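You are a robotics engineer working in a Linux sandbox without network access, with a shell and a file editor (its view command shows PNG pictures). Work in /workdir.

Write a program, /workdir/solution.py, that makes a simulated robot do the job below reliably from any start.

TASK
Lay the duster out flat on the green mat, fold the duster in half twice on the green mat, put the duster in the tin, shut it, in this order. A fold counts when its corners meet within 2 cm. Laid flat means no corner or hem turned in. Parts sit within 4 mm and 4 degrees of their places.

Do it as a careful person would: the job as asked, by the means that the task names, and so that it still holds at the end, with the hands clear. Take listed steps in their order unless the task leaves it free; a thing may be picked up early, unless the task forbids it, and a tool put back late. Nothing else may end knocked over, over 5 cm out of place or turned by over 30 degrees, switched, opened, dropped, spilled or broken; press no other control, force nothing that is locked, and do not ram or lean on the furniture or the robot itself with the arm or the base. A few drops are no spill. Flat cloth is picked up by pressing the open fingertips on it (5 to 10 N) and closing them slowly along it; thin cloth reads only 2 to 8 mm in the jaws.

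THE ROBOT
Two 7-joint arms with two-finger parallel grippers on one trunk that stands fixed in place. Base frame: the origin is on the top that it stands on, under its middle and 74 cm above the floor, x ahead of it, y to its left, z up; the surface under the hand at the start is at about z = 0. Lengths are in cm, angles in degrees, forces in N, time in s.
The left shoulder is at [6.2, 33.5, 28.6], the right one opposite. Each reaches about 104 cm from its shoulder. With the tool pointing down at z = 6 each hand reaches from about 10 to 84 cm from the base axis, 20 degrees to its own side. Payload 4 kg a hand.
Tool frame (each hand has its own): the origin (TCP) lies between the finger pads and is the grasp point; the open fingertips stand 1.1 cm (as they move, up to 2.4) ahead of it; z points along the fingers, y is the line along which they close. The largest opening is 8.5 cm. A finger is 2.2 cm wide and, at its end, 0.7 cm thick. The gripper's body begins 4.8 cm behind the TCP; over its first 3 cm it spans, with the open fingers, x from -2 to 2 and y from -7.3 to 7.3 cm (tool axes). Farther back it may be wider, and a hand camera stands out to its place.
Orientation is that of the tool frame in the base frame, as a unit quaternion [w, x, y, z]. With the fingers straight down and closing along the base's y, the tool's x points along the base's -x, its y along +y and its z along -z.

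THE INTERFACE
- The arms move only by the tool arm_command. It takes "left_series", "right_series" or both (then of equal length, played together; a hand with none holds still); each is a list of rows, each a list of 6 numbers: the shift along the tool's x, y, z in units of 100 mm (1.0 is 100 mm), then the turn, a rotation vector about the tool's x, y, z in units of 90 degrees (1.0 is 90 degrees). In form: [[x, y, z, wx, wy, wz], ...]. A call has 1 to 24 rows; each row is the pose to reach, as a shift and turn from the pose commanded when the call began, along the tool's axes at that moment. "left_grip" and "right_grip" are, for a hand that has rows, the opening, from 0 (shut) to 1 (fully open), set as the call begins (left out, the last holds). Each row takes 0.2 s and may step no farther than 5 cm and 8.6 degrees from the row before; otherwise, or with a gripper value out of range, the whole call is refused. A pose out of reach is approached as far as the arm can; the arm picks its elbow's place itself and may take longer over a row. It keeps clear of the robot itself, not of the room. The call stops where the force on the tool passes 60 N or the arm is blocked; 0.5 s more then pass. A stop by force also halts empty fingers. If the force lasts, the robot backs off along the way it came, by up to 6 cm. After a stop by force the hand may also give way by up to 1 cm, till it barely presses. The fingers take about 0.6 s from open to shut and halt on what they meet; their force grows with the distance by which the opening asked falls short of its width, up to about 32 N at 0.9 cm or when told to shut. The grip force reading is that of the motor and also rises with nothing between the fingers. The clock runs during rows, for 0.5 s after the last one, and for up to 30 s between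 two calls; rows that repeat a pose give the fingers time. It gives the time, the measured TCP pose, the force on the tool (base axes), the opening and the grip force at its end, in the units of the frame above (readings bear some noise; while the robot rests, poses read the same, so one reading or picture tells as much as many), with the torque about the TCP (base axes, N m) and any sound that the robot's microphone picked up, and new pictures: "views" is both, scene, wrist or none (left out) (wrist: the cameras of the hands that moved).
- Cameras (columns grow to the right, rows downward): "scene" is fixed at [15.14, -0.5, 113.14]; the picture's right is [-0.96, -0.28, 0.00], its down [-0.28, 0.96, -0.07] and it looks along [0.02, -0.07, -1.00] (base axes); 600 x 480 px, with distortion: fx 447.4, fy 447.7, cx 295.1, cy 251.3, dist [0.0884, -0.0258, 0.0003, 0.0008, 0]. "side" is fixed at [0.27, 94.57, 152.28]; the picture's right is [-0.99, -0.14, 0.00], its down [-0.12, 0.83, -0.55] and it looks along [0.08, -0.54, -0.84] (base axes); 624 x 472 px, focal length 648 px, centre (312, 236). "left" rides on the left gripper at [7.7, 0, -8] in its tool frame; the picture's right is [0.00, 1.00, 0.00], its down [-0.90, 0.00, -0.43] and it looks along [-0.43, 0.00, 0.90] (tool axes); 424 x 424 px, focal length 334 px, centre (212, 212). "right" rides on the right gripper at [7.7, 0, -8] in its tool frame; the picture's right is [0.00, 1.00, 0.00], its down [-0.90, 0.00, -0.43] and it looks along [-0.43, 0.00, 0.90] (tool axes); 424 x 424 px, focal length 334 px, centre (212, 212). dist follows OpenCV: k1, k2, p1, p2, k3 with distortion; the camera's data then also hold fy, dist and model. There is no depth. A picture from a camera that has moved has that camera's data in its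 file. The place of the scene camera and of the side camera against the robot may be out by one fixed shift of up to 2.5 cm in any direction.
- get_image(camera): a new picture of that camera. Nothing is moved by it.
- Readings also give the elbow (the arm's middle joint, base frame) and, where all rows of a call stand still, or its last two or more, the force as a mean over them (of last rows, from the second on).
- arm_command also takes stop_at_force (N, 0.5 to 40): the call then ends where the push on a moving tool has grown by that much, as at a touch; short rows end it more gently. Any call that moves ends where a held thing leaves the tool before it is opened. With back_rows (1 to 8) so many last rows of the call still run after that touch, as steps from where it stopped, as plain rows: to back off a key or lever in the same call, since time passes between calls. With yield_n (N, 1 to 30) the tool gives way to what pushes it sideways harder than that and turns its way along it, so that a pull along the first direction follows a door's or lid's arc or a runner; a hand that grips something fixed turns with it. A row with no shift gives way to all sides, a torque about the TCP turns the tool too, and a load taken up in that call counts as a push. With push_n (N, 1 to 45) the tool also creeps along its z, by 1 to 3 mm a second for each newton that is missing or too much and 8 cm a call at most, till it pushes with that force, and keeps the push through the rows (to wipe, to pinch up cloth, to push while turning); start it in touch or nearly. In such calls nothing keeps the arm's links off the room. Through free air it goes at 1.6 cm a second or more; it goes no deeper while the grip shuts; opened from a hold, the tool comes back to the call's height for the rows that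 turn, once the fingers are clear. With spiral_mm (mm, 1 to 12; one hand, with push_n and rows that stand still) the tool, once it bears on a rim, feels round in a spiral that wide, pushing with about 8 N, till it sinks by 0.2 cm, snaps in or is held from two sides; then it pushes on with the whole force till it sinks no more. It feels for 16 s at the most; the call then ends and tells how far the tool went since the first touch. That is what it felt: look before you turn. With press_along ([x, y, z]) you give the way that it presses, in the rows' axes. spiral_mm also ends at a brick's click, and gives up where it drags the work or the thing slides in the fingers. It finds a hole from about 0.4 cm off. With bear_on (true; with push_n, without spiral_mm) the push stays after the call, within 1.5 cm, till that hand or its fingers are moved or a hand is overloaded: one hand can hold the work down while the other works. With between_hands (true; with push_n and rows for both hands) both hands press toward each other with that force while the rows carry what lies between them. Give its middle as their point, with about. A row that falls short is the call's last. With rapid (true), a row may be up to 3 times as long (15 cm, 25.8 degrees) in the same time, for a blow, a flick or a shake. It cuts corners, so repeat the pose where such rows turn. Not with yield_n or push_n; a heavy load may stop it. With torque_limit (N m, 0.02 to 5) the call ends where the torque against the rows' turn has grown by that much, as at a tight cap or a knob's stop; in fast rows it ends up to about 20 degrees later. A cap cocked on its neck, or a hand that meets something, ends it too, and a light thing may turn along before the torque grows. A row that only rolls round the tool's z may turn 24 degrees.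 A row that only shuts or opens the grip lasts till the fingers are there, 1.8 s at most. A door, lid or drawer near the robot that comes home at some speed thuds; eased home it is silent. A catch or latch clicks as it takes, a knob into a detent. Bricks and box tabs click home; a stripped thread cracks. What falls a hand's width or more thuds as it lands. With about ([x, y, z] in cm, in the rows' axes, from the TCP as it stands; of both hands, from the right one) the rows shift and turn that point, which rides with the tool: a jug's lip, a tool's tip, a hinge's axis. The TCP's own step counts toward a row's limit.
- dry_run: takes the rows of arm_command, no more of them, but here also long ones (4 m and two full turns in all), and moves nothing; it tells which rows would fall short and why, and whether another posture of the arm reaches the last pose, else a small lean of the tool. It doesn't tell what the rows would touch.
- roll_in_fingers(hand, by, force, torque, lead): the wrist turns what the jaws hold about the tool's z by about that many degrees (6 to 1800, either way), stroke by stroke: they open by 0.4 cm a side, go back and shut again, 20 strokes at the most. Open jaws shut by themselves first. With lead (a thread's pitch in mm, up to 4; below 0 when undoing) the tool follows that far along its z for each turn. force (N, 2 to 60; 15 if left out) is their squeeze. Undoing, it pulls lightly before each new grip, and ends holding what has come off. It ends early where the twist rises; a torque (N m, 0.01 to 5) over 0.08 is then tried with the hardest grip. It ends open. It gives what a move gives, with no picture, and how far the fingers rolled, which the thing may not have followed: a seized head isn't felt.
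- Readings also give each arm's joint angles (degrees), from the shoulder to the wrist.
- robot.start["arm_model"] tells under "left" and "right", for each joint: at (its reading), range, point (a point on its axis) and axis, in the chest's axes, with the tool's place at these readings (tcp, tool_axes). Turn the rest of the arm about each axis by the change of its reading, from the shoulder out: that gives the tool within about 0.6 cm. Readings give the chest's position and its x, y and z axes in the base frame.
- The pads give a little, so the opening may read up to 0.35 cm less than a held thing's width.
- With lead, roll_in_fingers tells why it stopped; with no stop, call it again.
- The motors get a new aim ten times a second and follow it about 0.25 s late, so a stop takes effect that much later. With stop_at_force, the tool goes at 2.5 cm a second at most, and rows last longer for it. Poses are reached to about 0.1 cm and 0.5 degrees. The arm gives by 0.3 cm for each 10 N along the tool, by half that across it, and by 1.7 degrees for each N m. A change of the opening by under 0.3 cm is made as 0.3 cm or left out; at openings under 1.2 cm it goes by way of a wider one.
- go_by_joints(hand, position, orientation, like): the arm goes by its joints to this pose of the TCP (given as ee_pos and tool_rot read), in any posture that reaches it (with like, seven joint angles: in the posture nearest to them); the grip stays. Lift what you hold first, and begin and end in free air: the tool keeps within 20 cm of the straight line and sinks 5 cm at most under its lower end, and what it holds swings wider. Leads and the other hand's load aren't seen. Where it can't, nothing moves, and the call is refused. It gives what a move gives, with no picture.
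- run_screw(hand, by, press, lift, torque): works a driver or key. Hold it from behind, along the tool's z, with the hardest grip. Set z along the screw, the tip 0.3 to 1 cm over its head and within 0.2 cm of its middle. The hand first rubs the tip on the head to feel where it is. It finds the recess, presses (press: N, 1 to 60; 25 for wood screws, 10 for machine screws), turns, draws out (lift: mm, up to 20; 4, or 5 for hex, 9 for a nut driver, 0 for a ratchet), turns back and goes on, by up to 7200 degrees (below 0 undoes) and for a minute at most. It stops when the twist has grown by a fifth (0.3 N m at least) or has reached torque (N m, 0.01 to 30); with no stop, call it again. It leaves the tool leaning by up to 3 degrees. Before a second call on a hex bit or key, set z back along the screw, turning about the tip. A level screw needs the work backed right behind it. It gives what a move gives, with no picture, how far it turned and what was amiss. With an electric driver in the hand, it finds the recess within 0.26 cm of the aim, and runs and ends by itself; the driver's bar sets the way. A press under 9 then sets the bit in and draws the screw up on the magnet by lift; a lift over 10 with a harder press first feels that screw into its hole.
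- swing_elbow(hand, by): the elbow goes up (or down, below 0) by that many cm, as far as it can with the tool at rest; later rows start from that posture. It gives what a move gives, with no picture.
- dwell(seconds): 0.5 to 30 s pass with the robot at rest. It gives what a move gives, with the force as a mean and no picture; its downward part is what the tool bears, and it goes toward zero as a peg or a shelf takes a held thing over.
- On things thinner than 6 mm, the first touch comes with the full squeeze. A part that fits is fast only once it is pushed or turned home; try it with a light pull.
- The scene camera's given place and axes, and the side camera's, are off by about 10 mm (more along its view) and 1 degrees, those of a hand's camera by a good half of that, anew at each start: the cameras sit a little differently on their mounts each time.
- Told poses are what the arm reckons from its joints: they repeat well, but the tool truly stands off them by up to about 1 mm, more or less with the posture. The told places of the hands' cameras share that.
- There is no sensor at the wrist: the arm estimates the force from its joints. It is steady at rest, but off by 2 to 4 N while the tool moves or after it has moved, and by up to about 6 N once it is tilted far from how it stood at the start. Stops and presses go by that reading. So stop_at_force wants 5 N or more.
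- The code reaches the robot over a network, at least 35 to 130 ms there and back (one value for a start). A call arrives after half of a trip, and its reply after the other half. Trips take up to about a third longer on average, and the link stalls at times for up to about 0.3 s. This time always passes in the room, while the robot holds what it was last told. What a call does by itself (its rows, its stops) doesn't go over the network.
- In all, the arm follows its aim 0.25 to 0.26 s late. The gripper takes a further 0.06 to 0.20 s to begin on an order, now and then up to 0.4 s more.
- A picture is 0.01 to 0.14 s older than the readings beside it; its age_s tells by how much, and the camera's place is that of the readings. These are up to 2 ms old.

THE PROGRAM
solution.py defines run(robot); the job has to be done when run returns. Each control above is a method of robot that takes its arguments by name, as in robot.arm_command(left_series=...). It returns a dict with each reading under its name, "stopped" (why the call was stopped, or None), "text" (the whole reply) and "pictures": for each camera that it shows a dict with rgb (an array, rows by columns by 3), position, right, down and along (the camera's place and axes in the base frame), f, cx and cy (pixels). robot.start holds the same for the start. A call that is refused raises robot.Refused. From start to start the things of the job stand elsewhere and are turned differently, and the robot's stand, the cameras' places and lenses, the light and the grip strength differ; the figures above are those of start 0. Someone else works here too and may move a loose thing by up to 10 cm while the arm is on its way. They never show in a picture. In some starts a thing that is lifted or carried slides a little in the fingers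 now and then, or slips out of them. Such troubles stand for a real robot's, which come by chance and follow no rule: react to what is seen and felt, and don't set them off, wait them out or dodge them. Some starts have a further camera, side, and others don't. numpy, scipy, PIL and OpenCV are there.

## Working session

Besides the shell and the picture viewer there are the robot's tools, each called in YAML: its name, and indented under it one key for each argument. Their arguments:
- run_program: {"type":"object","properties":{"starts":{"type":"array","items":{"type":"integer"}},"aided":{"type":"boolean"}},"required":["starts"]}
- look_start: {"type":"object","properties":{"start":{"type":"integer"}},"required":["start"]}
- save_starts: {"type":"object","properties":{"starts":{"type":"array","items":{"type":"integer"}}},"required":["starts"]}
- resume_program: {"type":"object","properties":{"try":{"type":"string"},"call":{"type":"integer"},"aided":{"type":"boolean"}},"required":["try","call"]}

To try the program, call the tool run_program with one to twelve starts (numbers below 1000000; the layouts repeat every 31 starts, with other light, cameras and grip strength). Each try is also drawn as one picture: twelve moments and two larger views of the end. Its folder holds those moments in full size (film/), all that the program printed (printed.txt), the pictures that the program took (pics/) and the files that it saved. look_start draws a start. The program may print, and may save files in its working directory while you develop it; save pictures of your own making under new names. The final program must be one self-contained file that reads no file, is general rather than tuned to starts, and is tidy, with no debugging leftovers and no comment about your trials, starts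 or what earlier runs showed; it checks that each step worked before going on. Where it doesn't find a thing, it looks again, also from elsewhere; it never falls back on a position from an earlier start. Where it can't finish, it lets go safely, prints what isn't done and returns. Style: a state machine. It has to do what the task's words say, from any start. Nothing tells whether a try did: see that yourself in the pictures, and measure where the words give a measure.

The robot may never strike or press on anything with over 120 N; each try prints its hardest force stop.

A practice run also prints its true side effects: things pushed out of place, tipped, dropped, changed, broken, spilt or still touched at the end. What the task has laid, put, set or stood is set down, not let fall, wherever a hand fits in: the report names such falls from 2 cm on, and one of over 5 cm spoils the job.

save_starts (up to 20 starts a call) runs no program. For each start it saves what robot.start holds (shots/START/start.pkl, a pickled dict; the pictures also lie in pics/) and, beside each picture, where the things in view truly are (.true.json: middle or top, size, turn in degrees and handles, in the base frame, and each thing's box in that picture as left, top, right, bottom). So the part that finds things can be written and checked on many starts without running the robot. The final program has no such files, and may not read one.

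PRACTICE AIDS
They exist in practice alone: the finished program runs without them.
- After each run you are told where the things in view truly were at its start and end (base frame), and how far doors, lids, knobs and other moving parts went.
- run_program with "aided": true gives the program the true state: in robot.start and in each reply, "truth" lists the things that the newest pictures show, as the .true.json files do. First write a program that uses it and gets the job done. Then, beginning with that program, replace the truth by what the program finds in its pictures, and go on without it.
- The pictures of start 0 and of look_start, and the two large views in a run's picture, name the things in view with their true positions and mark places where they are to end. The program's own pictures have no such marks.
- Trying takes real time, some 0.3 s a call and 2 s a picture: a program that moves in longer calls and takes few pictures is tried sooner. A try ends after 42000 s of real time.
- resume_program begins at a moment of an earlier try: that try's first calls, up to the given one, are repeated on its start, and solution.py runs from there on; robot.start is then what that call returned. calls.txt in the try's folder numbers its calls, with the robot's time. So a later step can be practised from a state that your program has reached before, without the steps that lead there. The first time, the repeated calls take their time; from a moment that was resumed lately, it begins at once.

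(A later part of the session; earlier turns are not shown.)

```bash
cd /workdir; cat dev/flat.py dev/tin.py dev/main.py
```

```text
# ---------------------------------------------------------------- laying flat

POSTS = (((6, 33), 4.7), ((0, 0), 5.4), ((6, -33), 4.7))
# The edge that the fingers hold ends so far ahead of them.
FLOP = 4.5
# Distance before the end and height of the hands on their way down; the lower hem first skims the table.
LAY_PATH = ((32, 30), (31, 24.8), (26, 23.2), (21, 20), (15, 15), (8, 9), (2.5, 4.2), (0, 2.0))
# Places against the mat's middle, each with the height at which hanging cloth passes it.
DRAG_PATH = (((6, -22), 38), ((9, -10), 25), ((15, 1), 13), ((16.7, 15), 4.5))


def spare(sheet, mat):
    """How far (cm) a sheet lies inside the mat and off the robot's feet."""
    feet = [sheet.outside(np.array(centre)) - radius for centre, radius in POSTS]
    return min(0.5 - mat.outside(sheet.corners()).max(), *feet)


def resting_place(sheet, mat):
    """The place on the mat that has room for a sheet and takes the least turning."""
    def cost(v):
        room = min(spare(Rect(v[:2], v[2], sheet.size), mat), 1.5)
        return ((v[2] - sheet.yaw) / 40)**2 + dist(v[:2], sheet.centre) / 200 - room

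    starts = [np.r_[mat.centre, sheet.yaw + turn] for turn in (-30, 0, 30)]
    fits = [minimize(cost, v, method="Nelder-Mead", options={"initial_simplex": v + np.eye(4, 3) * 3, "xatol": 0.05})
            for v in starts]
    v = min(fits, key=lambda fit: fit.fun).x
    return Rect(v[:2], v[2], sheet.size)


class Spreader:
    """Opens the duster and places it on the mat."""

    def __init__(self, hands):
        self.hands, self.arms, self.scene = hands, hands.arms, hands.scene

    def trail(self, hand, inward, hanging):
        """Draws the cloth that one hand holds over the mat, so that it trails behind and opens."""
        start = self.arms.where(hand)
        route, place, facing = [start + UP * max((38 if hanging else 4) - start[2], 0)], start[:2], inward
        for spot, z in DRAG_PATH[0 if hanging else 1:]:
            spot = self.scene.mat.at(*spot)
            facing = nearest(heading(place - spot) if len(route) > hanging else self.scene.mat.yaw - 105, facing)
            yaw = start[3] + facing - inward
            route.append(pose(spot, z if hanging else 4.5, yaw + roll_excess(hand, spot, yaw)))
            place = spot
        self.hands.carry({hand: route + [route[-1] + pose(3.5 * unit(facing), -3.3, 0)]})
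        self.arms.hold([hand], 2, grip={hand: 3.0})
        self.hands.lift(hand)

    def drag(self, outline, attempt):
        """Takes the duster by one point and trails it: flat where it lies before the mat, else hanging."""
        mat, tin = self.scene.mat, self.scene.tin
        way = unit(mat.yaw + 75)
        tips = outline.tips + [outline.farthest(heading(way) + turn) for turn in (0, -90, 180, 90)]
        hanging = attempt > 1 or (outline.centre - mat.centre) @ way > -15 or tin.outside(outline.rim).min() < 0.5
        if tin.outside(outline.centre) < 0:
            tips = [Tip(tin.centre - ON_TOP.depth * unit(tin.yaw), tin.yaw, 0)]
            self.scene.mind(self.scene.lid)
        plans = []
        for tip in tips:
            later = [(mat.at(*DRAG_PATH[-1][0]), nearest(mat.yaw - 97 - tip.inward, 0))]
            hand, p, cost = self.hands.nearer_hand(tip, ON_TOP, later, "left")
            plans.append((cost - 3 * tip.quality - (0 if hanging else tip.place @ way), hand, p, tip))
        plans.sort(key=lambda plan: plan[0])
        _, hand, p, tip = plans[attempt % 2 if hanging and len(plans) > 1 else 0]
        self.scene.park(OTHER[hand])
        self.hands.take(hand, p, tip, ON_TOP, outline)
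        self.trail(hand, tip.inward, hanging)
        self.scene.mind(tin, self.scene.lid)
        self.scene.duster = mat.at(11, -2)

    def plan_lay(self, outline, gentle, skip):
        """A pair of tips to lift the duster by: the best but for skip, or None if there is none."""
        tips = outline.tips + [outline.farthest(direction) for direction in range(0, 360, 45)]
        lines = []
        for right, left in product(tips, repeat=2):
            line = left.place - right.place
            along, length = nearest(heading(line), 45), np.linalg.norm(line)
            if 12 < length < SIDE + 2 and -55 < along < 130:
                side = np.sign(cross(line, outline.centre - right.place))
                askew = nearest(np.array([right.inward - side * 45, left.inward - side * 135]), along) - along
                merit = (right.quality + 0.1) * (left.quality + 0.1) * np.exp(-askew @ askew / 60**2)
                lines.append((merit * min(length / SIDE, 1)**2 * (1 if side > 0 else 0.3), along, {"left": left, "right": right}))
        plans = []
        for merit, along, tips in sorted(lines, key=lambda line: -line[0])[:8]:
            pinches, later, sheet = {}, {}, self.laying_place()
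            for hand, side in zip(HANDS, (1, -1)):
                off = nearest(along + 90 + side * 90 - tips[hand].inward, 0)
                square = tips[hand].quality > 0.3 and 15 < abs(off) < 85 and not gentle
                pinches[hand] = AT_CORNER._replace(askew=45 * np.sign(off)) if square else ON_TOP._replace(askew=off)
                later[hand] = [(sheet.at(side * (12.8 - pinches[hand].aside), SIDE / 2), sheet.yaw - along + off - pinches[hand].askew)]
            pair = Pair(self.hands, tips, pinches, later)
            if pair.cost < 14:
                plans.append((merit * np.exp(-pair.cost / 8), pair))
        return sorted(plans, key=lambda plan: -plan[0])[skip % len(plans)][1] if plans else None

    def laying_place(self):
        """Where both hands have room to lay the duster down: over the mat's far edge."""
        return Rect(self.scene.mat.at(8, -3.5), self.scene.mat.yaw + 14, SIDE)

    def lay(self, outline, pair):
        """Lifts the duster by two tips till it hangs, stretches it and trails it down."""
        sheet, along = self.laying_place(), pair.along
        pair.take(outline)
        taut = SIDE - 0.8 - sum(pinch.aside for pinch in pair.pinches.values())
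        pair.span = min(pair.span, taut - 4)
        pair.go([(pair.middle, 5, pair.along, 0)])
        for hand in HANDS:
            pair.yaws[hand] += nearest(along - pair.tips[hand].inward - pair.pinches[hand].askew, 0, 180) + pair.along - along
        stops = [(sheet.at(0, SIDE / 2 - FLOP - before), z, sheet.yaw, 0) for before, z in LAY_PATH]
        pair.go([(pair.middle, 20, pair.along, 0), (sheet.at(2, -12), 34, sheet.yaw, 0)])
        pair.stretch(taut)
        pair.go(stops[:1])
        pair.go(stops[1:], step=1.8)
        pair.release(5.0)
        self.scene.duster = sheet.centre

    def tug(self, outline, tip, shift, turn=0.0, curl=0.0):
        """Slides a tip along under the pressing fingertips, then strokes outward over what curls up there."""
        arms, end = self.arms, tip.place + shift + PRESSING.depth * unit(tip.inward + turn)
        hand, p, _ = self.hands.nearer_hand(tip, PRESSING, [(end, turn)], "right")
        self.scene.park(OTHER[hand])
        self.hands.compare(self.hands.hover(hand, p, PRESSING.opening), outline)
        push = arms.bear_on(hand, p, PRESSING.opening, PRESSING.push) + PRESSING.push
        rows = arms.steer({hand: turned(arms.where(hand), end, turn)}, fixed_end=False)
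        arms.press(hand, arms.trace(rows, 1.5, 6)[hand], push)
        if curl:
            raised = arms.where(hand) + 0.75 * UP
            stroke = arms.trace({hand: [raised, raised - pose((PRESSING.depth + curl) * unit(tip.inward), 0, 0)]}, 0.9)
            arms.play({hand: stroke[hand][:1 + np.cumprod(arms.margin(stroke)[1:] > 0.8).sum()]})
        self.hands.lift(hand)
        self.scene.duster = outline.centre + shift / 2

    def smooth(self, outline, sheet, tips, skip):
        """Draws the duster out where it falls shortest, at a corner or at the middle of a side."""
        tips = tips + [Tip(outline.rim_toward(outline.centre, way), way + 180, 0) for way in sheet.yaw + np.arange(0, 360, 90)]
        short = np.repeat([DIAGONAL, SIDE], 4) / 2 - [dist(tip.place, outline.centre) for tip in tips]
        across = short + short[[2, 3, 0, 1, 6, 7, 4, 5]]
        costs = [self.hands.nearer_hand(tip, PRESSING, (), "right")[2] / 4 + 0.3 * unit(tip.inward)[1] for tip in tips]
        k = np.argsort(costs - across - short / 2)[skip % len(tips)]
        self.tug(outline, tips[k], -across[k] * unit(tips[k].inward), curl=np.clip(across[k], 0.5, 3))

    def place(self, outline, sheet, tips):
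        """Slides the flat duster wholly onto the mat, by the corner that has the longest way out."""
        goal = resting_place(sheet, self.scene.mat)
        shifts = goal.corners() - [tip.place for tip in tips]
        k = np.argmin([shift @ unit(tip.inward) - np.linalg.norm(shift) / 2 for shift, tip in zip(shifts, tips)])
        self.tug(outline, tips[k], shifts[k], goal.yaw - sheet.yaw)


# ---------------------------------------------------------------- the tin

# Distance before the end, height and lean of the hand while it draws the hanging packet in over the tin's rim.
STOW_PATH = ((19, 19, 0), (18.5, 15, 0), (13, 13.5, 0), (8, 10, 0), (3, 5.8, -6), (0, 3, -14), (0, 1.6, -16))
KNOB_GRIP = 1.7
SEATED = 4.3


def free_place(tin, home, lid, zones):
    """The place nearest to home where the tin is out of some zones, and how much better it is than its own."""
    def overlap(box, other):
        return max(1 - min(other.outside(box.rim()).min(), box.outside(other.corners()).min()), 0)

    def cost(box):
        between = Rect((box.centre + tin.centre) / 2, (box.yaw + tin.yaw) / 2, TIN_SIDE)
        return (dist(box.centre, home.centre) + abs(box.yaw - yaw) / 6
                + 12 * sum(overlap(box, zone) for zone in zones)
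                + 200 * (sum(overlap(box, solid) for solid in (lid, *ROOM[:2])) + overlap(between, lid)))

    yaw = nearest(home.yaw, tin.yaw, 90)
    shifts = product(range(-6, 25, 2), range(-26, 9, 2), (0, nearest(zones[0].yaw - yaw, 0, 90)))
    best = min((Rect(home.centre + [x, y], yaw + turn, TIN_SIDE, TIN_HEIGHT) for x, y, turn in shifts), key=cost)
    return best, cost(tin) - cost(best)


def move_tin(arms, scene, goal):
    """Takes the tin by a wall and sets it down at goal."""
    hand, tin = "right", scene.tin
    turn, reach = goal.yaw - tin.yaw, (TIN_SIDE - TIN_WALL) / 2
    out = tin.yaw + np.repeat([0, 90, 180, 270], 2)
    poses = unwound(hand, [pose(tin.centre + reach * unit(a), 2.2, a + side) for a, side in zip(out, [90, -90] * 4)])
    ends = np.array([turned(p, goal.centre + reach * unit(a + turn), turn) for a, p in zip(out, poses)])
    room = np.minimum(room_for(hand, poses, ROOM), room_for(hand, ends, ROOM))
    best = (np.minimum(room, 5) - abs(poses[:, 3] - arms.where(hand)[3]) / 200).argmax()
    p, end = poses[best], ends[best]
    arms.travel(hand, p + 5 * UP, grip={hand: 3.6})
    if arms.move({hand: p}, step=1.0, stop_at_force=8):
        arms.hold([hand], 2, grip={hand: 0})
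    if arms.holds(hand):
        arms.move({hand: [p + 1.2 * UP, end + 1.2 * UP]}, step=1.5, turn=5)
        arms.touch(hand, arms.where(hand) - 1.6 * UP, 6)
        tin.centre, tin.yaw = goal.centre + (arms.where(hand) - end)[:2], goal.yaw
    arms.hold([hand], 2, grip={hand: 3.0})
    arms.move({hand: arms.where(hand) + 9 * UP})


def take_packet(hands, outline, packet):
    """Pinches the folded duster at the middle of its second fold; gives how much of it that takes up."""
    hands.scene.park("left")
    hands.take_layers("right", packet.centre, packet.yaw + 180, AT_PACKET, outline)
    return AT_PACKET.depth + AT_PACKET.opening / 2


def stow_packet(hands, outline, packet):
    """Lifts the folded duster by its second fold and draws it into the tin."""
    def route(way):
        end = tin.centre + last * unit(way)
        return [pose(end - before * unit(way), z, way + grip, lean, way) for before, z, lean in STOW_PATH]

    scene, arms, tin, hand = hands.scene, hands.arms, hands.scene.tin, "right"
    last = min(FOLDED / 2 + 0.7 - take_packet(hands, outline, packet), 4.2)
    p = arms.where(hand)
    grip = nearest(90, p[3] - packet.yaw, 180)
    hands.carry({hand: [pose(p[:2] - back * unit(packet.yaw), z, p[3]) + [0, 0, 0, 0, *(share * p[4:])]
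                        for back, z, share in ((1, 5, 0.7), (3, 11, 0.3), (3, 19, 0))]})
    scene.mind(scene.lid)
    scene.duster = tin.centre
    way = min(nearest(tin.yaw + np.arange(0, 360, 90), packet.yaw),
              key=lambda way: ((way - packet.yaw) / 120)**2 + max(3 - room_for(hand, route(way), arms.boxes).min(), 0))
    for _ in range(3):
        way, aim = nearest(tin.yaw, way, 90), tin.centre
        hands.carry({hand: pose(aim - 4 * unit(way), 19, way + grip)})
        if scene.follow(tin, [hands.eyes.snap(hand)]) > 0.2 and dist(tin.centre, aim) < 2:
            break
    way = nearest(tin.yaw, way, 90)
    hands.carry({hand: route(way)[:2]})
    hands.carry({hand: route(way)[2:]}, step=1.2, stop_at_force=12)
    arms.move({hand: [arms.where(hand) + pose(1.2 * unit(way), 0.3, 0)] * 3}, grip={hand: arms.width(hand) + 2.4})
    hands.lift(hand)
    scene.mind(tin, scene.lid)


def lies_in_tin(sight, tin):
    """Whether the duster is seen inside the tin, with nothing of it on or over the rim."""
    chart = Chart([sight], "yellow", tin.centre, 16, 0.15, z=TIN_HEIGHT, blue_hides=False)
    depth = tin.outside(chart.xy[chart.mask])
    inside, over = ((depth < -TIN_WALL).sum() * chart.cell**2, (depth > -TIN_WALL / 2).sum() * chart.cell**2)
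    return inside > 80 and over < 0.6


def put_lid_on(arms, scene):
    """Takes the lid by its knob and presses it onto the tin; True if it went home."""
    tin, lid = scene.tin, scene.lid
    turn = nearest(tin.yaw - lid.yaw, 0, 90)
    yaws, leans = np.array(list(product(range(0, 360, 15), range(-20, 21, 5)))).T
    heights = lid.top - LID_HEIGHT + KNOB_GRIP + 1.1 * np.sin(np.radians(abs(leans)))
    plans = []
    for hand in HANDS:
        poses = unwound(hand, [pose(lid.centre, z, yaw, lean, yaw) for z, yaw, lean in zip(heights, yaws, leans)])
        ends = np.array([turned(p, tin.centre, turn) for p in poses]) + SEATED * UP
        room = np.min([room_for(hand, q, ROOM) for q in (poses, (poses + ends) / 2, ends)], axis=0)
        cost = (2 * np.maximum(2 - room, 0)**2 + (leans / 10)**2 + 3 * (hand == "left")
                + abs(poses[:, 3] - arms.where(hand)[3]) / 200)
        plans.append((cost.min(), hand, poses[cost.argmin()]))
    _, hand, p = min(plans, key=lambda plan: plan[0])
    scene.park(OTHER[hand])
    arms.travel(hand, p + 4 * UP, grip={hand: 5.0})
    if not arms.touch(hand, p, 6):
        arms.hold([hand], 2, grip={hand: 0})
    home = False
    if arms.holds(hand) and arms.width(hand) > 2:
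        p = arms.where(hand)
        seat = turned(p, tin.centre, turn) + (SEATED + LID_HEIGHT - lid.top) * UP
        home = seat_lid(arms, hand, p, seat)
        lid.centre, lid.yaw, lid.top = (tin.centre, tin.yaw, SEATED + LID_HEIGHT) if home else (lid.centre, lid.yaw, lid.top)
    arms.hold([hand], 2, grip={hand: 5.0})
    arms.move({hand: arms.where(hand) + 8 * UP})
    return home


def seat_lid(arms, hand, start, seat):
    """Carries the held lid to its seat and presses it home; if it does not go in, takes it back."""
    over, lifted = seat + 1.8 * UP, start + UP * (seat[2] + 1.8 - start[2])
    carried = arms.move({hand: [lifted, over]}, step=2.5, turn=5)
    zero = np.clip(arms.force(hand)[2], -4, 4)
    if carried and arms.touch(hand, seat - 0.9 * UP, 6) and abs(arms.where(hand)[2] - seat[2]) < 0.25:
        arms.press(hand, [arms.where(hand)] * 3, zero + 10)
        return True
    if arms.holds(hand) and arms.move({hand: [arms.where(hand) + 1.5 * UP, lifted, start + UP]}, step=2.5, turn=5):
        arms.touch(hand, start - 0.9 * UP, 6)
    return False


# ---------------------------------------------------------------- the job

MOST_STEPS = 48
LEFT_TO_DO = {"find_things": 0, "make_room": 0, "spread": 0, "fold_once": 1, "fold_twice": 1, "check_folds": 1,
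              "put_back": 2, "stow": 2, "check_tin": 2, "shut": 3}
STEPS = ("laying the duster flat on the mat", "folding it twice", "putting it in the tin", "shutting the tin")


class Job:
    """The state machine. Each state looks whether the step before it has worked, acts, and names the next."""

    def __init__(self, robot):
        self.robot, self.arms = robot, Arms(robot)
        self.eyes = Eyes(robot, self.arms)
        self.scene = Scene(self.arms, self.eyes)
        self.hands = Hands(self.arms, self.eyes, self.scene)
        self.spreader = Spreader(self.hands)
        self.tin_moves = self.drags = self.lays = self.tugs = self.idle = self.troubles = 0
        self.least_flaw = np.inf
        self.flat = self.tin_home = None

    def run(self):
        state = "find_things"
        for _ in range(MOST_STEPS):
            try:
                if state != "find_things" and self.scene.tin is None:
                    self.scene.find_boxes()
                state, self.troubles = getattr(self, state)(), 0
            except (Trouble, self.robot.Refused) as trouble:
                print(f"{state}: {trouble}")
                self.troubles += 1
                self.let_go()
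                state = "spread" if state == "fold_once" else state
            if state == "done":
                return
        print("Not done:", ", ".join(STEPS[LEFT_TO_DO[state]:]))

    def let_go(self):
        """Sets down whatever the hands still hold and takes them clear."""
        arms = self.arms
        try:
            for hand in HANDS:
                if not arms.holds(hand):
                    arms.hold([hand], 1, grip={hand: max(arms.width(hand), 2.5)})
                    if arms.where(hand)[2] < 8:
                        self.hands.lift(hand)
            holding = [hand for hand in HANDS if arms.holds(hand)]
            if len(holding) == 1 and arms.where(holding[0])[2] > 8 and arms.width(holding[0]) < 2:
                self.scene.park(OTHER[holding[0]])
                self.spreader.trail(holding[0], self.scene.mat.yaw - 105, hanging=True)
            elif holding:
                arms.move({hand: arms.where(hand) * (1 - UP) + 1.5 * UP for hand in holding}, step=0.5, stop_at_force=5)
                arms.hold(holding, 2, grip={hand: arms.width(hand) + 2.2 for hand in holding})
                self.hands.lift(*holding)
        except (Trouble, self.robot.Refused):
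            arms.hold(HANDS, 2, grip=dict.fromkeys(HANDS, 4.0))
        self.scene.mind(*(box for box in (self.scene.tin, self.scene.lid) if box))

    def start_over(self):
        self.least_flaw, self.tugs, self.lays = np.inf, 0, self.lays + 2
        return "make_room"

    def shift_tin(self, zones, worth):
        """Moves the tin out of some zones, as near its own place as they allow; False if it may stay."""
        scene = self.scene
        scene.measure(scene.tin)
        self.tin_home = self.tin_home or Rect(scene.tin.centre, scene.tin.yaw, TIN_SIDE)
        goal, gain = free_place(scene.tin, self.tin_home, scene.lid, zones)
        self.tin_moves = self.tin_moves + 1 if gain > worth and self.tin_moves < 3 else 0
        if self.tin_moves:
            move_tin(self.arms, scene, goal)
        return self.tin_moves > 0

    def find_things(self):
        self.arms.set_posture("right", PARK["right"])
        self.scene.find_mat()
        self.scene.find_boxes()
        return "make_room"

    def make_room(self):
        mat = self.scene.mat
        zones = [Rect(mat.at(5, -2), mat.yaw, mat.size + [10, 12]), Rect(mat.at(0, -30), mat.yaw, (28, 24))]
        return "make_room" if self.shift_tin(zones, 12) else "spread"

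    def spread(self):
        spreader, mat, outline = self.spreader, self.scene.mat, self.scene.find_duster()
        sheet = outline.fit((SIDE, SIDE))
        tips = outline.corner_tips(sheet)
        share, (slack, bulge) = outline.share(sheet), outline.flaws(tips)
        flaw = max(slack, 1.4 * bulge, 40 * (0.985 - share))
        self.idle = self.idle + 1 if flaw > self.least_flaw - 0.15 else 0
        self.least_flaw, self.tugs = min(flaw, self.least_flaw), self.tugs + 1
        placed = spare(sheet, mat) > -0.4 - 0.15 * self.tugs
        allowed = 3.2 if self.idle >= 3 else min(1.0 + 0.15 * (self.lays + self.tugs) + 1.0 * (not placed), 3.2)
        if flaw < allowed and placed:
            self.flat = outline, tips
            return "fold_once"
        if flaw < allowed and self.tugs < 12:
            self.least_flaw = np.inf
            spreader.place(outline, sheet, tips)
        elif flaw < 7.5 and bulge < 2.9 and self.idle < (3 if flaw < 3.2 else 2) and self.tugs < 10:
            spreader.smooth(outline, sheet, tips, self.idle + self.troubles)
        else:
            self.least_flaw, self.tugs = np.inf, 0
            heaped = outline.centre[1] < mat.centre[1] - 22 or self.scene.tin.outside(outline.centre) < 0
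            pair = None if heaped else spreader.plan_lay(outline, self.lays > 0 and share < 0.62, self.troubles)
            if pair:
                self.lays += 1
                spreader.lay(outline, pair)
            else:
                self.drags += 1
                spreader.drag(outline, self.drags - 1)
        return "spread"

    def fold_once(self):
        self.tugs = 0
        fold_sheet(self.hands, *self.flat)
        return "fold_twice"

    def folded_shape(self, outline, length):
        """The rectangle that the duster fills when folded to a length, or None where its corners do not meet."""
        shape = outline.fit((FOLDED, length))
        short, over = outline.misfit(shape)
        return shape if short < 2.2 and over < 1.5 else None

    def fold_twice(self):
        mat, outline = self.scene.mat, self.scene.find_duster()
        strip = outline.fit((SIDE, FOLDED)).facing(mat.yaw + 90)
        short, over = outline.misfit(strip)
        if strip.size[0] < SIDE or mat.outside(strip.corners()).max() > 2.5 or over > 2 or short > 5.5 - self.tugs:
            return self.start_over()
        if short > 1.6 + self.tugs / 2:
            self.tugs += 1
            straighten_strip(self.spreader, outline, strip)
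            return "fold_twice"
        fold_strip(self.hands, outline, strip)
        return "check_folds"

    def check_folds(self):
        return "put_back" if self.folded_shape(self.scene.find_duster(), FOLDED) else self.start_over()

    def put_back(self):
        return "put_back" if self.shift_tin([Rect(self.scene.duster, self.scene.mat.yaw, FOLDED + 3)], 3) else "stow"

    def stow(self):
        outline = self.scene.find_duster()
        packet = self.folded_shape(outline, FOLDED)
        if packet is None:
            return self.start_over()
        stow_packet(self.hands, outline, packet.facing(self.scene.mat.yaw - 90))
        return "check_tin"

    def check_tin(self):
        sight = self.scene.measure(self.scene.tin)
        return "shut" if lies_in_tin(sight, self.scene.tin) else self.start_over()

    def shut(self):
        scene = self.scene
        scene.measure(scene.lid)
        if put_lid_on(self.arms, scene):
            scene.measure(scene.lid)
            if dist(scene.lid.centre, scene.tin.centre) < 1.0:
                return "done"
        return "check_tin"


def run(robot):
    Job(robot).run()
```

```bash
cd /workdir; cat dev/sight.py dev/cloth.py dev/eyes.py dev/scene.py
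```

```text
# ---------------------------------------------------------------- pictures

CAMERA_PLACE = np.array([7.7, 0, -8.0])
CAMERA_AIM = np.array([-0.33, 0, 0.944])
MOUNT_ERROR = (0.5, 0.5, 0.7, 0.5, 0.5, 0.5)
MAT_SIDE = 37.1
TINT_LEVEL = {"yellow": 0.33, "green": 0.22, "blue": 0.25}
FIXED_BALLS = (np.vstack([np.linspace(a, b, 2 + int(dist(a, b) / 2)) for a, b, _ in FIXED_RODS]),
               np.hstack([np.full(2 + int(dist(a, b) / 2), r) for a, b, r in FIXED_RODS]))


def white_gains(rgb):
    """Channel gains that make the greyish parts of a picture grey."""
    pixels = rgb.reshape(-1, 3).astype(float)
    top, low = pixels.max(1), pixels.min(1)
    greys = pixels[(top - low < 0.25 * top) & (top > 40) & (top < 245)]
    if len(greys) < 1000:
        return np.ones(3)
    return 1 / np.median(greys / greys.mean(1, keepdims=True), axis=0)


class Sight:
    """One picture: its camera, how yellow, green and blue it is, and where the robot hides the room."""

    def __init__(self, picture, gains, fix, balls, opening=None):
        self.told_place = np.array(picture["position"], float)
        self.told_axes = np.array([picture["right"], picture["down"], picture["along"]], float).T
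        self.focal = np.array([picture["f"], picture.get("fy", picture["f"])], float)
        self.middle = np.array([picture["cx"], picture["cy"]], float)
        self.lens = picture.get("dist", (0,) * 5)
        self.correct(fix)
        r, g, b = cv2.GaussianBlur((picture["rgb"] * gains).astype(np.float32), (0, 0), 0.7).transpose(2, 0, 1)
        top = np.max([r, g, b], axis=0) + 10
        self.tint = {"yellow": np.minimum(r - b, 1.3 * (g - b)) / top, "green": np.minimum(g - r, 2 * (g - b)) / top,
                     "blue": np.minimum(b - r, 1.6 * (b - g)) / top}
        self.clear = np.pad(np.ones(np.array(r.shape) - 6, np.uint8), 3)
        for centre, radius in zip(*balls):
            depth = (centre - self.place) @ self.axes[:, 2]
            if depth > max(radius, 0.5 * dist(centre, self.place)):
                size = radius * self.focal[0] * dist(centre, self.place) / depth**2
                cv2.circle(self.clear, self.pixels(centre).round().astype(int).tolist(), int(size), 0, -1)
        if opening is not None:
            rows, columns = np.indices(r.shape) - self.middle[::-1, None, None]
            self.clear[(rows > 25 + 3 * opening) & (abs(columns) > 13 * opening - 18) | (rows > 180)] = 0

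    def correct(self, fix):
        """Shifts (cm) and turns (degrees) the camera in its own axes."""
        self.place = self.told_place + self.told_axes @ fix[:3]
        self.axes = self.told_axes @ Rot.from_rotvec(fix[3:], degrees=True).as_matrix()

    def pixels(self, points):
        p = (points - self.place) @ self.axes
        x, y = np.clip(np.moveaxis(p[..., :2] / np.maximum(p[..., 2:], 1e-3), -1, 0), -1.5, 1.5)
        k1, k2, p1, p2, k3 = self.lens
        r = np.minimum(x * x + y * y, 1.2)
        gain = 1 + k1 * r + k2 * r**2 + k3 * r**3
        bent = [x * gain + 2 * p1 * x * y + p2 * (r + 2 * x * x), y * gain + p1 * (r + 2 * y * y) + 2 * p2 * x * y]
        return np.stack(bent, -1) * self.focal + self.middle

    def ground(self, pixels, z):
        """Where the rays of a hand camera's pixels meet the level z."""
        rays = np.c_[(pixels - self.middle) / self.focal, np.ones(len(pixels))] @ self.axes.T
        return self.place[:2] + rays[:, :2] * ((z - self.place[2]) / np.minimum(rays[:, 2:], -1e-3))

    def sample(self, points, colour, blue_hides):
        """Whether each point of a grid has the colour, and whether it can be seen."""
        at = self.pixels(points).astype(np.float32)
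        clear = self.clear.copy()
        if colour == "yellow" and blue_hides:
            clear[cv2.dilate(np.uint8(self.tint["blue"] > TINT_LEVEL["blue"]), None, iterations=2) > 0] = 0
        return (cv2.remap(self.tint[colour], at, None, cv2.INTER_LINEAR) > TINT_LEVEL[colour],
                cv2.remap(clear, at, None, cv2.INTER_NEAREST) > 0)

    def outline(self, colour):
        """Pixels on the outer edges of a colour's large patches, where nothing lies over them."""
        fine = np.uint8(cv2.resize(self.tint[colour], None, fx=3, fy=3) > TINT_LEVEL[colour])
        fine = cv2.morphologyEx(fine, cv2.MORPH_CLOSE, cv2.getStructuringElement(cv2.MORPH_ELLIPSE, (25, 25)))
        patches = cv2.findContours(fine, cv2.RETR_EXTERNAL, cv2.CHAIN_APPROX_NONE)[0]
        points = np.vstack([np.zeros((0, 2))] + [p[::8, 0] for p in patches if len(p) > 300]) / 3 - 1 / 3
        plain = self.clear.copy()
        for other in {"yellow", "blue"} - {colour}:
            plain[self.tint[other] > TINT_LEVEL[other]] = 0
        columns, rows = points.round().astype(int).T
        return points[cv2.erode(plain, None, iterations=4)[rows, columns] > 0]


class Chart:
    """A view of one colour from straight above, merged from sights."""

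    def __init__(self, sights, colour, centre, reach, cell, z=0.3, blue_hides=True):
        self.cell, self.origin = cell, np.asarray(centre[:2], float) - reach
        steps = np.arange(0, 2 * reach, cell)
        self.xy = np.stack(np.meshgrid(steps, steps), -1) + self.origin
        points = np.dstack([self.xy, np.full(self.xy.shape[:2], z)])
        coloured, visible = np.array([s.sample(points, colour, blue_hides) for s in sights]).swapaxes(0, 1)
        self.seen = visible.any(0)
        self.seen[[0, -1]] = self.seen[:, [0, -1]] = False
        self.mask = self.seen & (coloured | ~visible).all(0)

    def places(self, cells):
        return self.origin + np.asarray(cells) * self.cell

    def read(self, grid, xy):
        cells = np.clip(np.round((np.asarray(xy) - self.origin) / self.cell).astype(int), 0, len(grid) - 1)
        return grid[cells[..., 1], cells[..., 0]]

    def disc(self, radius):
        n = int(round(radius / self.cell))
        return np.uint8(np.hypot(*np.mgrid[-n:n + 1, -n:n + 1]) <= n + 0.3)

    def keep_largest(self, gap):
        """Drops all but the largest patch, with its narrow gaps and its holes filled."""
        closed = cv2.morphologyEx(np.uint8(self.mask), cv2.MORPH_CLOSE, self.disc(gap))
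        patches = cv2.findContours(closed, cv2.RETR_EXTERNAL, cv2.CHAIN_APPROX_NONE)[0]
        self.rim, filled = np.zeros((0, 2)), np.zeros_like(closed)
        if patches:
            rim = max(patches, key=cv2.contourArea)
            self.rim = self.places(rim[:, 0])
            cv2.drawContours(filled, [rim], 0, 1, -1)
        self.mask = filled > 0
        self.area = self.mask.sum() * self.cell**2
        return self


def bounding(points, top=0.0):
    centre, size, yaw = cv2.minAreaRect(np.float32(points))
    return Rect(centre, yaw, size, top)


def calibrate(sights, mat):
    """The mat, and each hand camera's small offset on its mount, from the mat's edges in several sights."""
    edges = [(hand, s, s.outline("green")) for hand, s in sights]
    edges = [(hand, s, e[abs(mat.outside(s.ground(e, mat.top))) < 2.5]) for hand, s, e in edges]

    def unpack(v):
        return Rect(v[:2], v[2], v[3:5], mat.top), {"left": v[5:11], "right": v[11:]}

    def misfit(v, limit):
        rect, fixes = unpack(v)
        parts = [v[5:] / np.tile(MOUNT_ERROR, 2), [7 * (rect.size.mean() - MAT_SIDE)]]
        for hand, s, e in edges:
            s.correct(fixes[hand])
            parts.append(limit * np.tanh(rect.outside(s.ground(e, rect.top)) / limit) / 0.6)
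        return np.hstack(parts)

    v = np.r_[mat.centre, mat.yaw, mat.size, np.zeros(12)]
    for limit in (2.0, 0.3):
        v = least_squares(misfit, v, args=(limit,), max_nfev=40).x
    return unpack(v)


def find_squares(sights, side, centre, reach, least):
    """Blue squares near a place, best first, each with whether it has a knob in its middle."""
    chart, cloth = (Chart(sights, colour, centre, reach + side, 0.5, 2.0, False) for colour in ("blue", "yellow"))
    plain = chart.seen & ~chart.mask & ~cloth.mask
    votes = np.float32(chart.mask) - plain
    offsets = np.stack(np.meshgrid(*[np.arange(-32, 33) * chart.cell] * 2), -1)
    yaws, scores = np.arange(0, 90, 6), []
    for yaw in yaws:
        outside = Rect((0, 0), yaw, side).outside(offsets)
        kernel = (outside < 0) - 0.5 * ((outside > 1) & (outside < 3.5))
        scores.append(cv2.filter2D(votes, -1, kernel / (outside < 0).sum(), borderType=cv2.BORDER_CONSTANT))
    scores, found = np.array(scores) * (np.linalg.norm(chart.xy - centre, axis=-1) < reach), []
    while len(found) < 2 and scores.max() > least:
        k, row, column = np.unravel_index(scores.argmax(), scores.shape)
        square = Rect(chart.xy[row, column], yaws[k], side)
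        scores[:, square.outside(chart.xy) < 0.35 * side] = 0
        middle = np.linalg.norm(chart.xy - square.centre, axis=-1) < 4
        found.append((square, (middle & plain).sum() * chart.cell**2 > 2))
    return found


def fit_box(sights, guess, top):
    """Fits the outline of a blue box to the sights; gives it with the share of its outline that fits."""
    levels = np.linspace(0, top, 5)
    rays = np.hstack([[s.ground(e, z) for z in levels] for s in sights for e in [s.outline("blue")]])
    rays = rays[:, abs(guess.outside(rays).min(0)) < 2.5]
    if rays.shape[1] < 30:
        return guess, 0.0

    def misfit(v):
        return np.r_[Rect(v[:2], v[2], v[3]).outside(rays).min(0), v[3] - guess.size[0]]

    v = np.r_[guess.centre, guess.yaw, guess.size[0]]
    for scale in (0.6, 0.08):
        v = least_squares(misfit, v, loss="cauchy", f_scale=scale, max_nfev=40).x
    box = Rect(v[:2], v[2], v[3], top)
    fitting = rays[-1, abs(misfit(v)[:-1]) < 0.2] - box.centre
    return box, len(np.unique(np.degrees(np.arctan2(fitting[:, 1], fitting[:, 0])) // 15)) / 24


# ---------------------------------------------------------------- the duster's outline

SIDE = 27.8
DIAGONAL = 39.1
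FOLDED = SIDE / 2 + 0.2
RIM_STEP = 0.1


class Tip:
    """A point of the outline that juts out; quality tells how much it looks like a plain corner."""

    def __init__(self, place, inward, quality):
        self.place, self.inward, self.quality = place, inward, quality


def line_through(points):
    """Middle of points and their direction, from the first to the last."""
    middle = points.mean(0)
    along = np.linalg.svd(points - middle, full_matrices=False)[2][0]
    return middle, along * np.sign(along @ (points[-1] - points[0]))


def cross(a, b):
    return a[..., 0] * b[..., 1] - a[..., 1] * b[..., 0]


class Outline(Chart):
    """The duster as seen from above: its rim, anticlockwise in even steps, and its tips."""

    def __init__(self, sights, centre, reach, z=0.3):
        super().__init__(sights, "yellow", centre, reach, RIM_STEP, z)
        self.keep_largest(RIM_STEP)
        self.tips, self.open = [], np.zeros(len(self.rim), bool)
        if self.area > 4:
            rim = gaussian_filter1d(self.rim[::-1], 1.5, axis=0, mode="wrap")
            walked = np.r_[0, np.linalg.norm(np.diff(rim, axis=0), axis=1).cumsum()]
            self.rim = np.c_[tuple(np.interp(np.arange(0, walked[-1], RIM_STEP), walked, c) for c in rim.T)]
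            self.open = self.read(cv2.erode(np.uint8(self.seen | self.mask), self.disc(0.4), borderValue=0), self.rim) > 0
            self.centre = self.xy[self.mask].mean(0)
            self.find_tips()

    def stretch(self, first, last):
        return np.arange(first, last) % len(self.rim)

    def find_tips(self):
        before, after = self.rim - np.roll(self.rim, 12, 0), np.roll(self.rim, -12, 0) - self.rim
        turn = np.degrees(np.arctan2(cross(before, after), (before * after).sum(1)))
        for i in np.flatnonzero((turn > 32) & (turn == maximum_filter1d(turn, 25, mode="wrap"))):
            if not self.open[self.stretch(i - 20, i + 20)].all():
                continue
            (a, to_tip), (b, away) = (line_through(self.rim[self.stretch(i + k, i + k + 17)]) for k in (-21, 5))
            angle = 180 - np.degrees(np.arctan2(cross(to_tip, away), to_tip @ away))
            apex = a + to_tip * cross(b - a, away) / max(cross(to_tip, away), 0.2)
            blunt = np.linalg.norm(self.rim[self.stretch(i - 5, i + 6)] - apex, axis=1).min()
            quality = np.exp(-((angle - 88) / 26)**2 - (max(blunt - 0.2, 0) / 0.3)**2)
            self.tips.append(Tip(apex if blunt < 0.4 else self.rim[i], heading(away - to_tip), quality))

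    def fit(self, size):
        """The rectangle of a size whose sides follow most of the outline without cutting through it."""
        rim, half = self.rim[self.open | (self.open.sum() < 30)][::3], np.asarray(size) / 2
        tries = []
        for yaw in range(0, 180, 2):
            axes = np.array([unit(yaw), unit(yaw + 90)])
            along = self.rim @ axes.T
            tries += [Rect(np.array(c) @ axes, yaw, size) for c in product(*zip(along.min(0) + half, along.max(0) - half))]
        gaps = np.array([rect.outside(rim) for rect in tries])
        best = tries[(np.exp(-(gaps / 0.5)**2) - 2 * (gaps > 0.8)).sum(1).argmax()]
        v = least_squares(lambda v: Rect(v[:2], v[2], size).outside(rim), np.r_[best.centre, best.yaw],
                          loss="cauchy", f_scale=0.3, max_nfev=20).x
        return Rect(v[:2], v[2], size)

    def tip_near(self, place, within):
        """The most corner-like tip near a place, if there is one."""
        return max((t for t in self.tips if dist(t.place, place) < within), key=lambda t: t.quality, default=None)

    def corner_tips(self, rect):
        """The tips at a rectangle's corners; where none is seen, the corner or the outline's nearest point stands in."""
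        tips = []
        for k, corner in enumerate(rect.corners()):
            tip, gaps = self.tip_near(corner, 3.5), np.linalg.norm(self.rim - corner, axis=1)
            place = tip.place if tip else self.rim[gaps.argmin()] if self.open[gaps.argmin()] else corner
            tips.append(Tip(place, rect.yaw + 225 + 90 * k, tip.quality + 0.01 if tip else 0))
        return tips

    def share(self, rect):
        """The duster's area against a rectangle's, counting what is hidden of the rectangle as covered."""
        hidden = ~self.seen & ~self.mask & (rect.outside(self.xy) < 0)
        return (self.area + hidden.sum() * self.cell**2) / rect.size.prod()

    def farthest(self, direction):
        """The point of the outline that lies farthest in a direction."""
        place = self.rim[(self.rim @ unit(direction)).argmax()]
        return Tip(place, heading(self.centre - place), 0)

    def rim_toward(self, place, direction):
        """Where a line from a place inside the outline leaves it."""
        offsets = self.rim - place
        return self.rim[(offsets @ unit(direction) / np.linalg.norm(offsets, axis=1)).argmax()]

    def misfit(self, rect):
        """How far (cm) the outline falls short of a rectangle at the most, and how far it juts out of it."""
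        gaps = rect.outside(self.rim[self.open])
        return -gaps.min(initial=0), gaps.max(initial=0)

    def flaws(self, tips):
        """By how much (cm) the diagonals between four tips fall short, and the outline bulges beyond them."""
        corners = np.array([tip.place for tip in tips])
        sides = np.roll(corners, -1, 0) - corners
        beyond = cross(self.rim[self.open][:, None] - corners, sides) / np.maximum(np.linalg.norm(sides, axis=1), 1)
        return DIAGONAL - np.linalg.norm(corners[:2] - corners[2:], axis=1).min(), beyond.max(initial=0)

    def differs(self, earlier):
        """Whether this outline, as far as it is seen, is not where an earlier one was."""
        rims = [self.rim[self.open][::5], earlier.rim[earlier.open][::5]]
        rims[1] = rims[1][self.read(cv2.erode(np.uint8(self.seen), self.disc(1.0)), rims[1]) > 0]
        rims[0] = rims[0][earlier.read(cv2.erode(np.uint8(earlier.seen), self.disc(1.0)), rims[0]) > 0]
        if not len(self.rim):
            return True
        gaps = np.hstack([np.linalg.norm(a[:, None] - b[::3], axis=-1).min(1) for a, b in zip(rims, (earlier.rim, self.rim))])
        return len(gaps) > 0 and np.mean(gaps > 1.5) > 0.35


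# ---------------------------------------------------------------- looking

class Eyes:
    """Takes pictures, from wherever a thing can be seen best."""

    def __init__(self, robot, arms):
        self.robot, self.arms = robot, arms
        self.gains = {name: white_gains(p["rgb"]) for name, p in robot.start["pictures"].items()}
        self.fixes = {name: np.zeros(6) for name in self.gains}

    def hiding(self, but=None):
        """Balls round the robot's parts, except for one hand."""
        parts = [FIXED_BALLS]
        for hand in HANDS:
            centres, radii = self.arms.balls(hand)
            first = len(HAND_BALLS) if hand == but else 0
            parts.append((centres[0, first:], radii[first:]))
        return np.vstack([c for c, _ in parts]), np.hstack([r for _, r in parts])

    def snap(self, camera, close=False):
        if camera in HANDS:
            self.arms.hold([camera], 1, views="wrist")
            picture, opening = self.arms.reading["pictures"][camera], self.arms.width(camera)
        else:
            picture, opening = self.robot.get_image(camera=camera)["pictures"][camera], None
        return Sight(picture, self.gains[camera], self.fixes[camera], ((), ()) if close else self.hiding(camera), opening)

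    def viewpoint(self, hand, xy, height, reach, yaw=None):
        """The pose from which a hand's camera best sees a round place on the table."""
        poses = np.array([pose((0, 0), 0, y, lean, y) for y in range(0, 360, 15) for lean in (-32, -20, -8, 4, 16)])
        tcp, rot = frames(poses)
        eye, aim = tcp + rot @ CAMERA_PLACE, rot @ CAMERA_AIM
        wanted = np.r_[xy[:2], 0] + aim * height / aim[:, 2:]
        poses[:, :3] = wanted - eye
        poses = unwound(hand, poses)
        ring = np.array([np.r_[xy[:2] + reach * unit(a), 0] for a in range(0, 360, 30)])
        other = self.arms.balls(OTHER[hand])
        centres, radii = np.vstack([FIXED_BALLS[0], other[0][0]]), np.r_[FIXED_BALLS[1], other[1]]
        hidden = [np.mean([(rod_distance(centres, e, p) < radii).any() for p in ring]) for e in wanted]
        here = self.arms.where(hand)
        turn = abs(poses[:, 3] - here[3]) / 150 if yaw is None else abs(nearest(poses[:, 3], yaw) - yaw) / 30
        cost = (2 * np.maximum(SAFE_GAP + 1 - room_for(hand, poses, self.arms.boxes, other), 0) + turn
                + 3 * np.array(hidden) + np.degrees(np.arccos(-aim[:, 2])) / 20
                + np.maximum(abs(posture(hand, poses)[0][:, 6]) - 130, 0) / 10)
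        return poses[cost.argmin()]

    def look(self, hand, xy, height, reach=10.0, yaw=None):
        self.arms.travel(hand, self.viewpoint(hand, xy, height, reach, yaw), grip={hand: FULL_OPENING})
        return self.snap(hand)


# ---------------------------------------------------------------- the things

PARK = {"left": pose((20, 62), 26, 60), "right": pose((46, -36), 24, 0)}
ROOM = [Rect((115, 0), 0, (100, 400), 200), Rect((0, -111), 0, (400, 100), 200), Rect((50, 92), 0, (28, 100), 32)]
SEARCH = np.array([(36, -20), (42, 4), (30, -40), (18, -14), (24, 18)], float)
TIN_SIDE, TIN_HEIGHT, TIN_WALL = 18.6, 5.0, 0.5
LID_HEIGHT = 1.5


class Scene:
    """Finds the things and keeps where they were last seen."""

    def __init__(self, arms, eyes):
        self.arms, self.eyes = arms, eyes
        self.mat = self.tin = self.lid = self.duster = None
        self.mind()

    def mind(self, *boxes):
        """Sets which boxes the arms keep clear of, besides the room."""
        self.arms.boxes = ROOM + list(boxes)

    def park(self, hand):
        if dist(self.arms.where(hand)[:3], PARK[hand][:3]) > 2:
            self.arms.travel(hand, unwound(hand, PARK[hand]))

    def overview(self, colour, least):
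        """A colour's largest patch on the work top, from the fixed camera, if need be with the arms aside."""
        for aside in ((), HANDS):
            for hand in aside:
                self.park(hand)
            chart = Chart([self.eyes.snap("scene")], colour, (25, -10), 48, 0.5).keep_largest(2.0)
            if chart.area > least:
                return chart
        return None

    def find_mat(self):
        """Finds the mat, and by it how the hand cameras sit on their mounts."""
        seen = self.overview("green", 700)
        if seen is None:
            raise Trouble("the mat is not in sight")
        rough = bounding(seen.rim, 0.2)
        corner = max(rough.corners(), key=lambda c: c[0] - c[1])
        near = corner + (rough.centre - corner) * 0.35
        views = {"left": ((near, 32, 8, -140), (near, 26, 8, 50), (rough.centre, 56, 18, -40)),
                 "right": ((rough.centre, 56, 18, 70), (near, 26, 8, -30), (near, 32, 8, 170))}
        sights = []
        for hand, places in views.items():
            self.park(OTHER[hand])
            sights += [(hand, self.eyes.look(hand, *place)) for place in places]
        wide = Chart([sights[2][1], sights[3][1]], "green", rough.centre, 35, 0.4).keep_largest(1.5)
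        if wide.area < 700:
            raise Trouble("the mat is not in sight")
        mat, fixes = calibrate(sights, bounding(wide.rim, 0.2))
        self.mat = mat.facing(0)
        self.eyes.fixes.update(fixes)

    def find_boxes(self):
        """Finds the tin and its lid, from as many places as that takes."""
        self.park("left")
        sights = []
        for place in SEARCH:
            sights.append(self.eyes.look("right", place, 62, 20))
            found = {knob: square for square, knob in find_squares(sights, TIN_SIDE, (30, -15), 45, 0.45)}
            if len(found) == 2:
                self.tin, self.lid = fit_box(sights, found[False], TIN_HEIGHT)[0], fit_box(sights, found[True], LID_HEIGHT)[0]
                return self.mind(self.tin, self.lid)
        raise Trouble("the tin and its lid are not both in sight")

    def measure(self, box):
        """Looks closely at a box that was seen before, and follows it if it has been moved."""
        self.park("left")
        for turn in (None, None, 120):
            sight = self.eyes.look("right", box.centre, 32 + box.top, 12, turn and self.arms.where("right")[3] + turn)
            before = box.centre
            if self.follow(box, [sight]) > 0.6 and dist(box.centre, before) < 4:
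                return sight
        self.tin = self.lid = None
        raise Trouble("the tin or its lid is not where it was")

    @staticmethod
    def follow(box, sights):
        """Fits a box's place to sights; gives the share of its outline that they bear out."""
        guesses = [box] + [square for square, _ in find_squares(sights, TIN_SIDE, box.centre, 13, 0.15)[:1]]
        fit, share = max((fit_box(sights, guess, box.top) for guess in guesses), key=lambda f: f[1])
        if share > 0.25:
            box.centre, box.yaw = fit.centre, nearest(fit.yaw, box.yaw, 90)
        return share

    def find_duster(self):
        """The duster's outline, from as many places as it takes to see nearly all of it."""
        if self.duster is None:
            seen = self.overview("yellow", 40)
            self.duster = SEARCH[0] if seen is None else seen.rim.mean(0)
        hand = "left" if self.duster[1] < -8 and self.duster[0] < 25 else "right"
        self.park(OTHER[hand])
        sights, places = [], list(SEARCH)
        while len(sights) < 3 and places:
            yaw = self.arms.where(hand)[3] + 110 if sights else None
            sights.append(self.eyes.look(hand, self.duster, 48, 16, yaw))
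            outline = Outline(sights, self.duster, 30)
            if outline.area < 60:
                sights, self.duster = [], places.pop(0)
                continue
            self.duster = outline.centre
            if outline.open.mean() > 0.95:
                break
        if not sights:
            self.duster = None
            raise Trouble("the duster is not in sight")
        return outline

    def support(self, xy):
        """The height of what cloth lies on at a place."""
        return self.lid.top if self.lid.outside(xy) < 1 else 0.0
```

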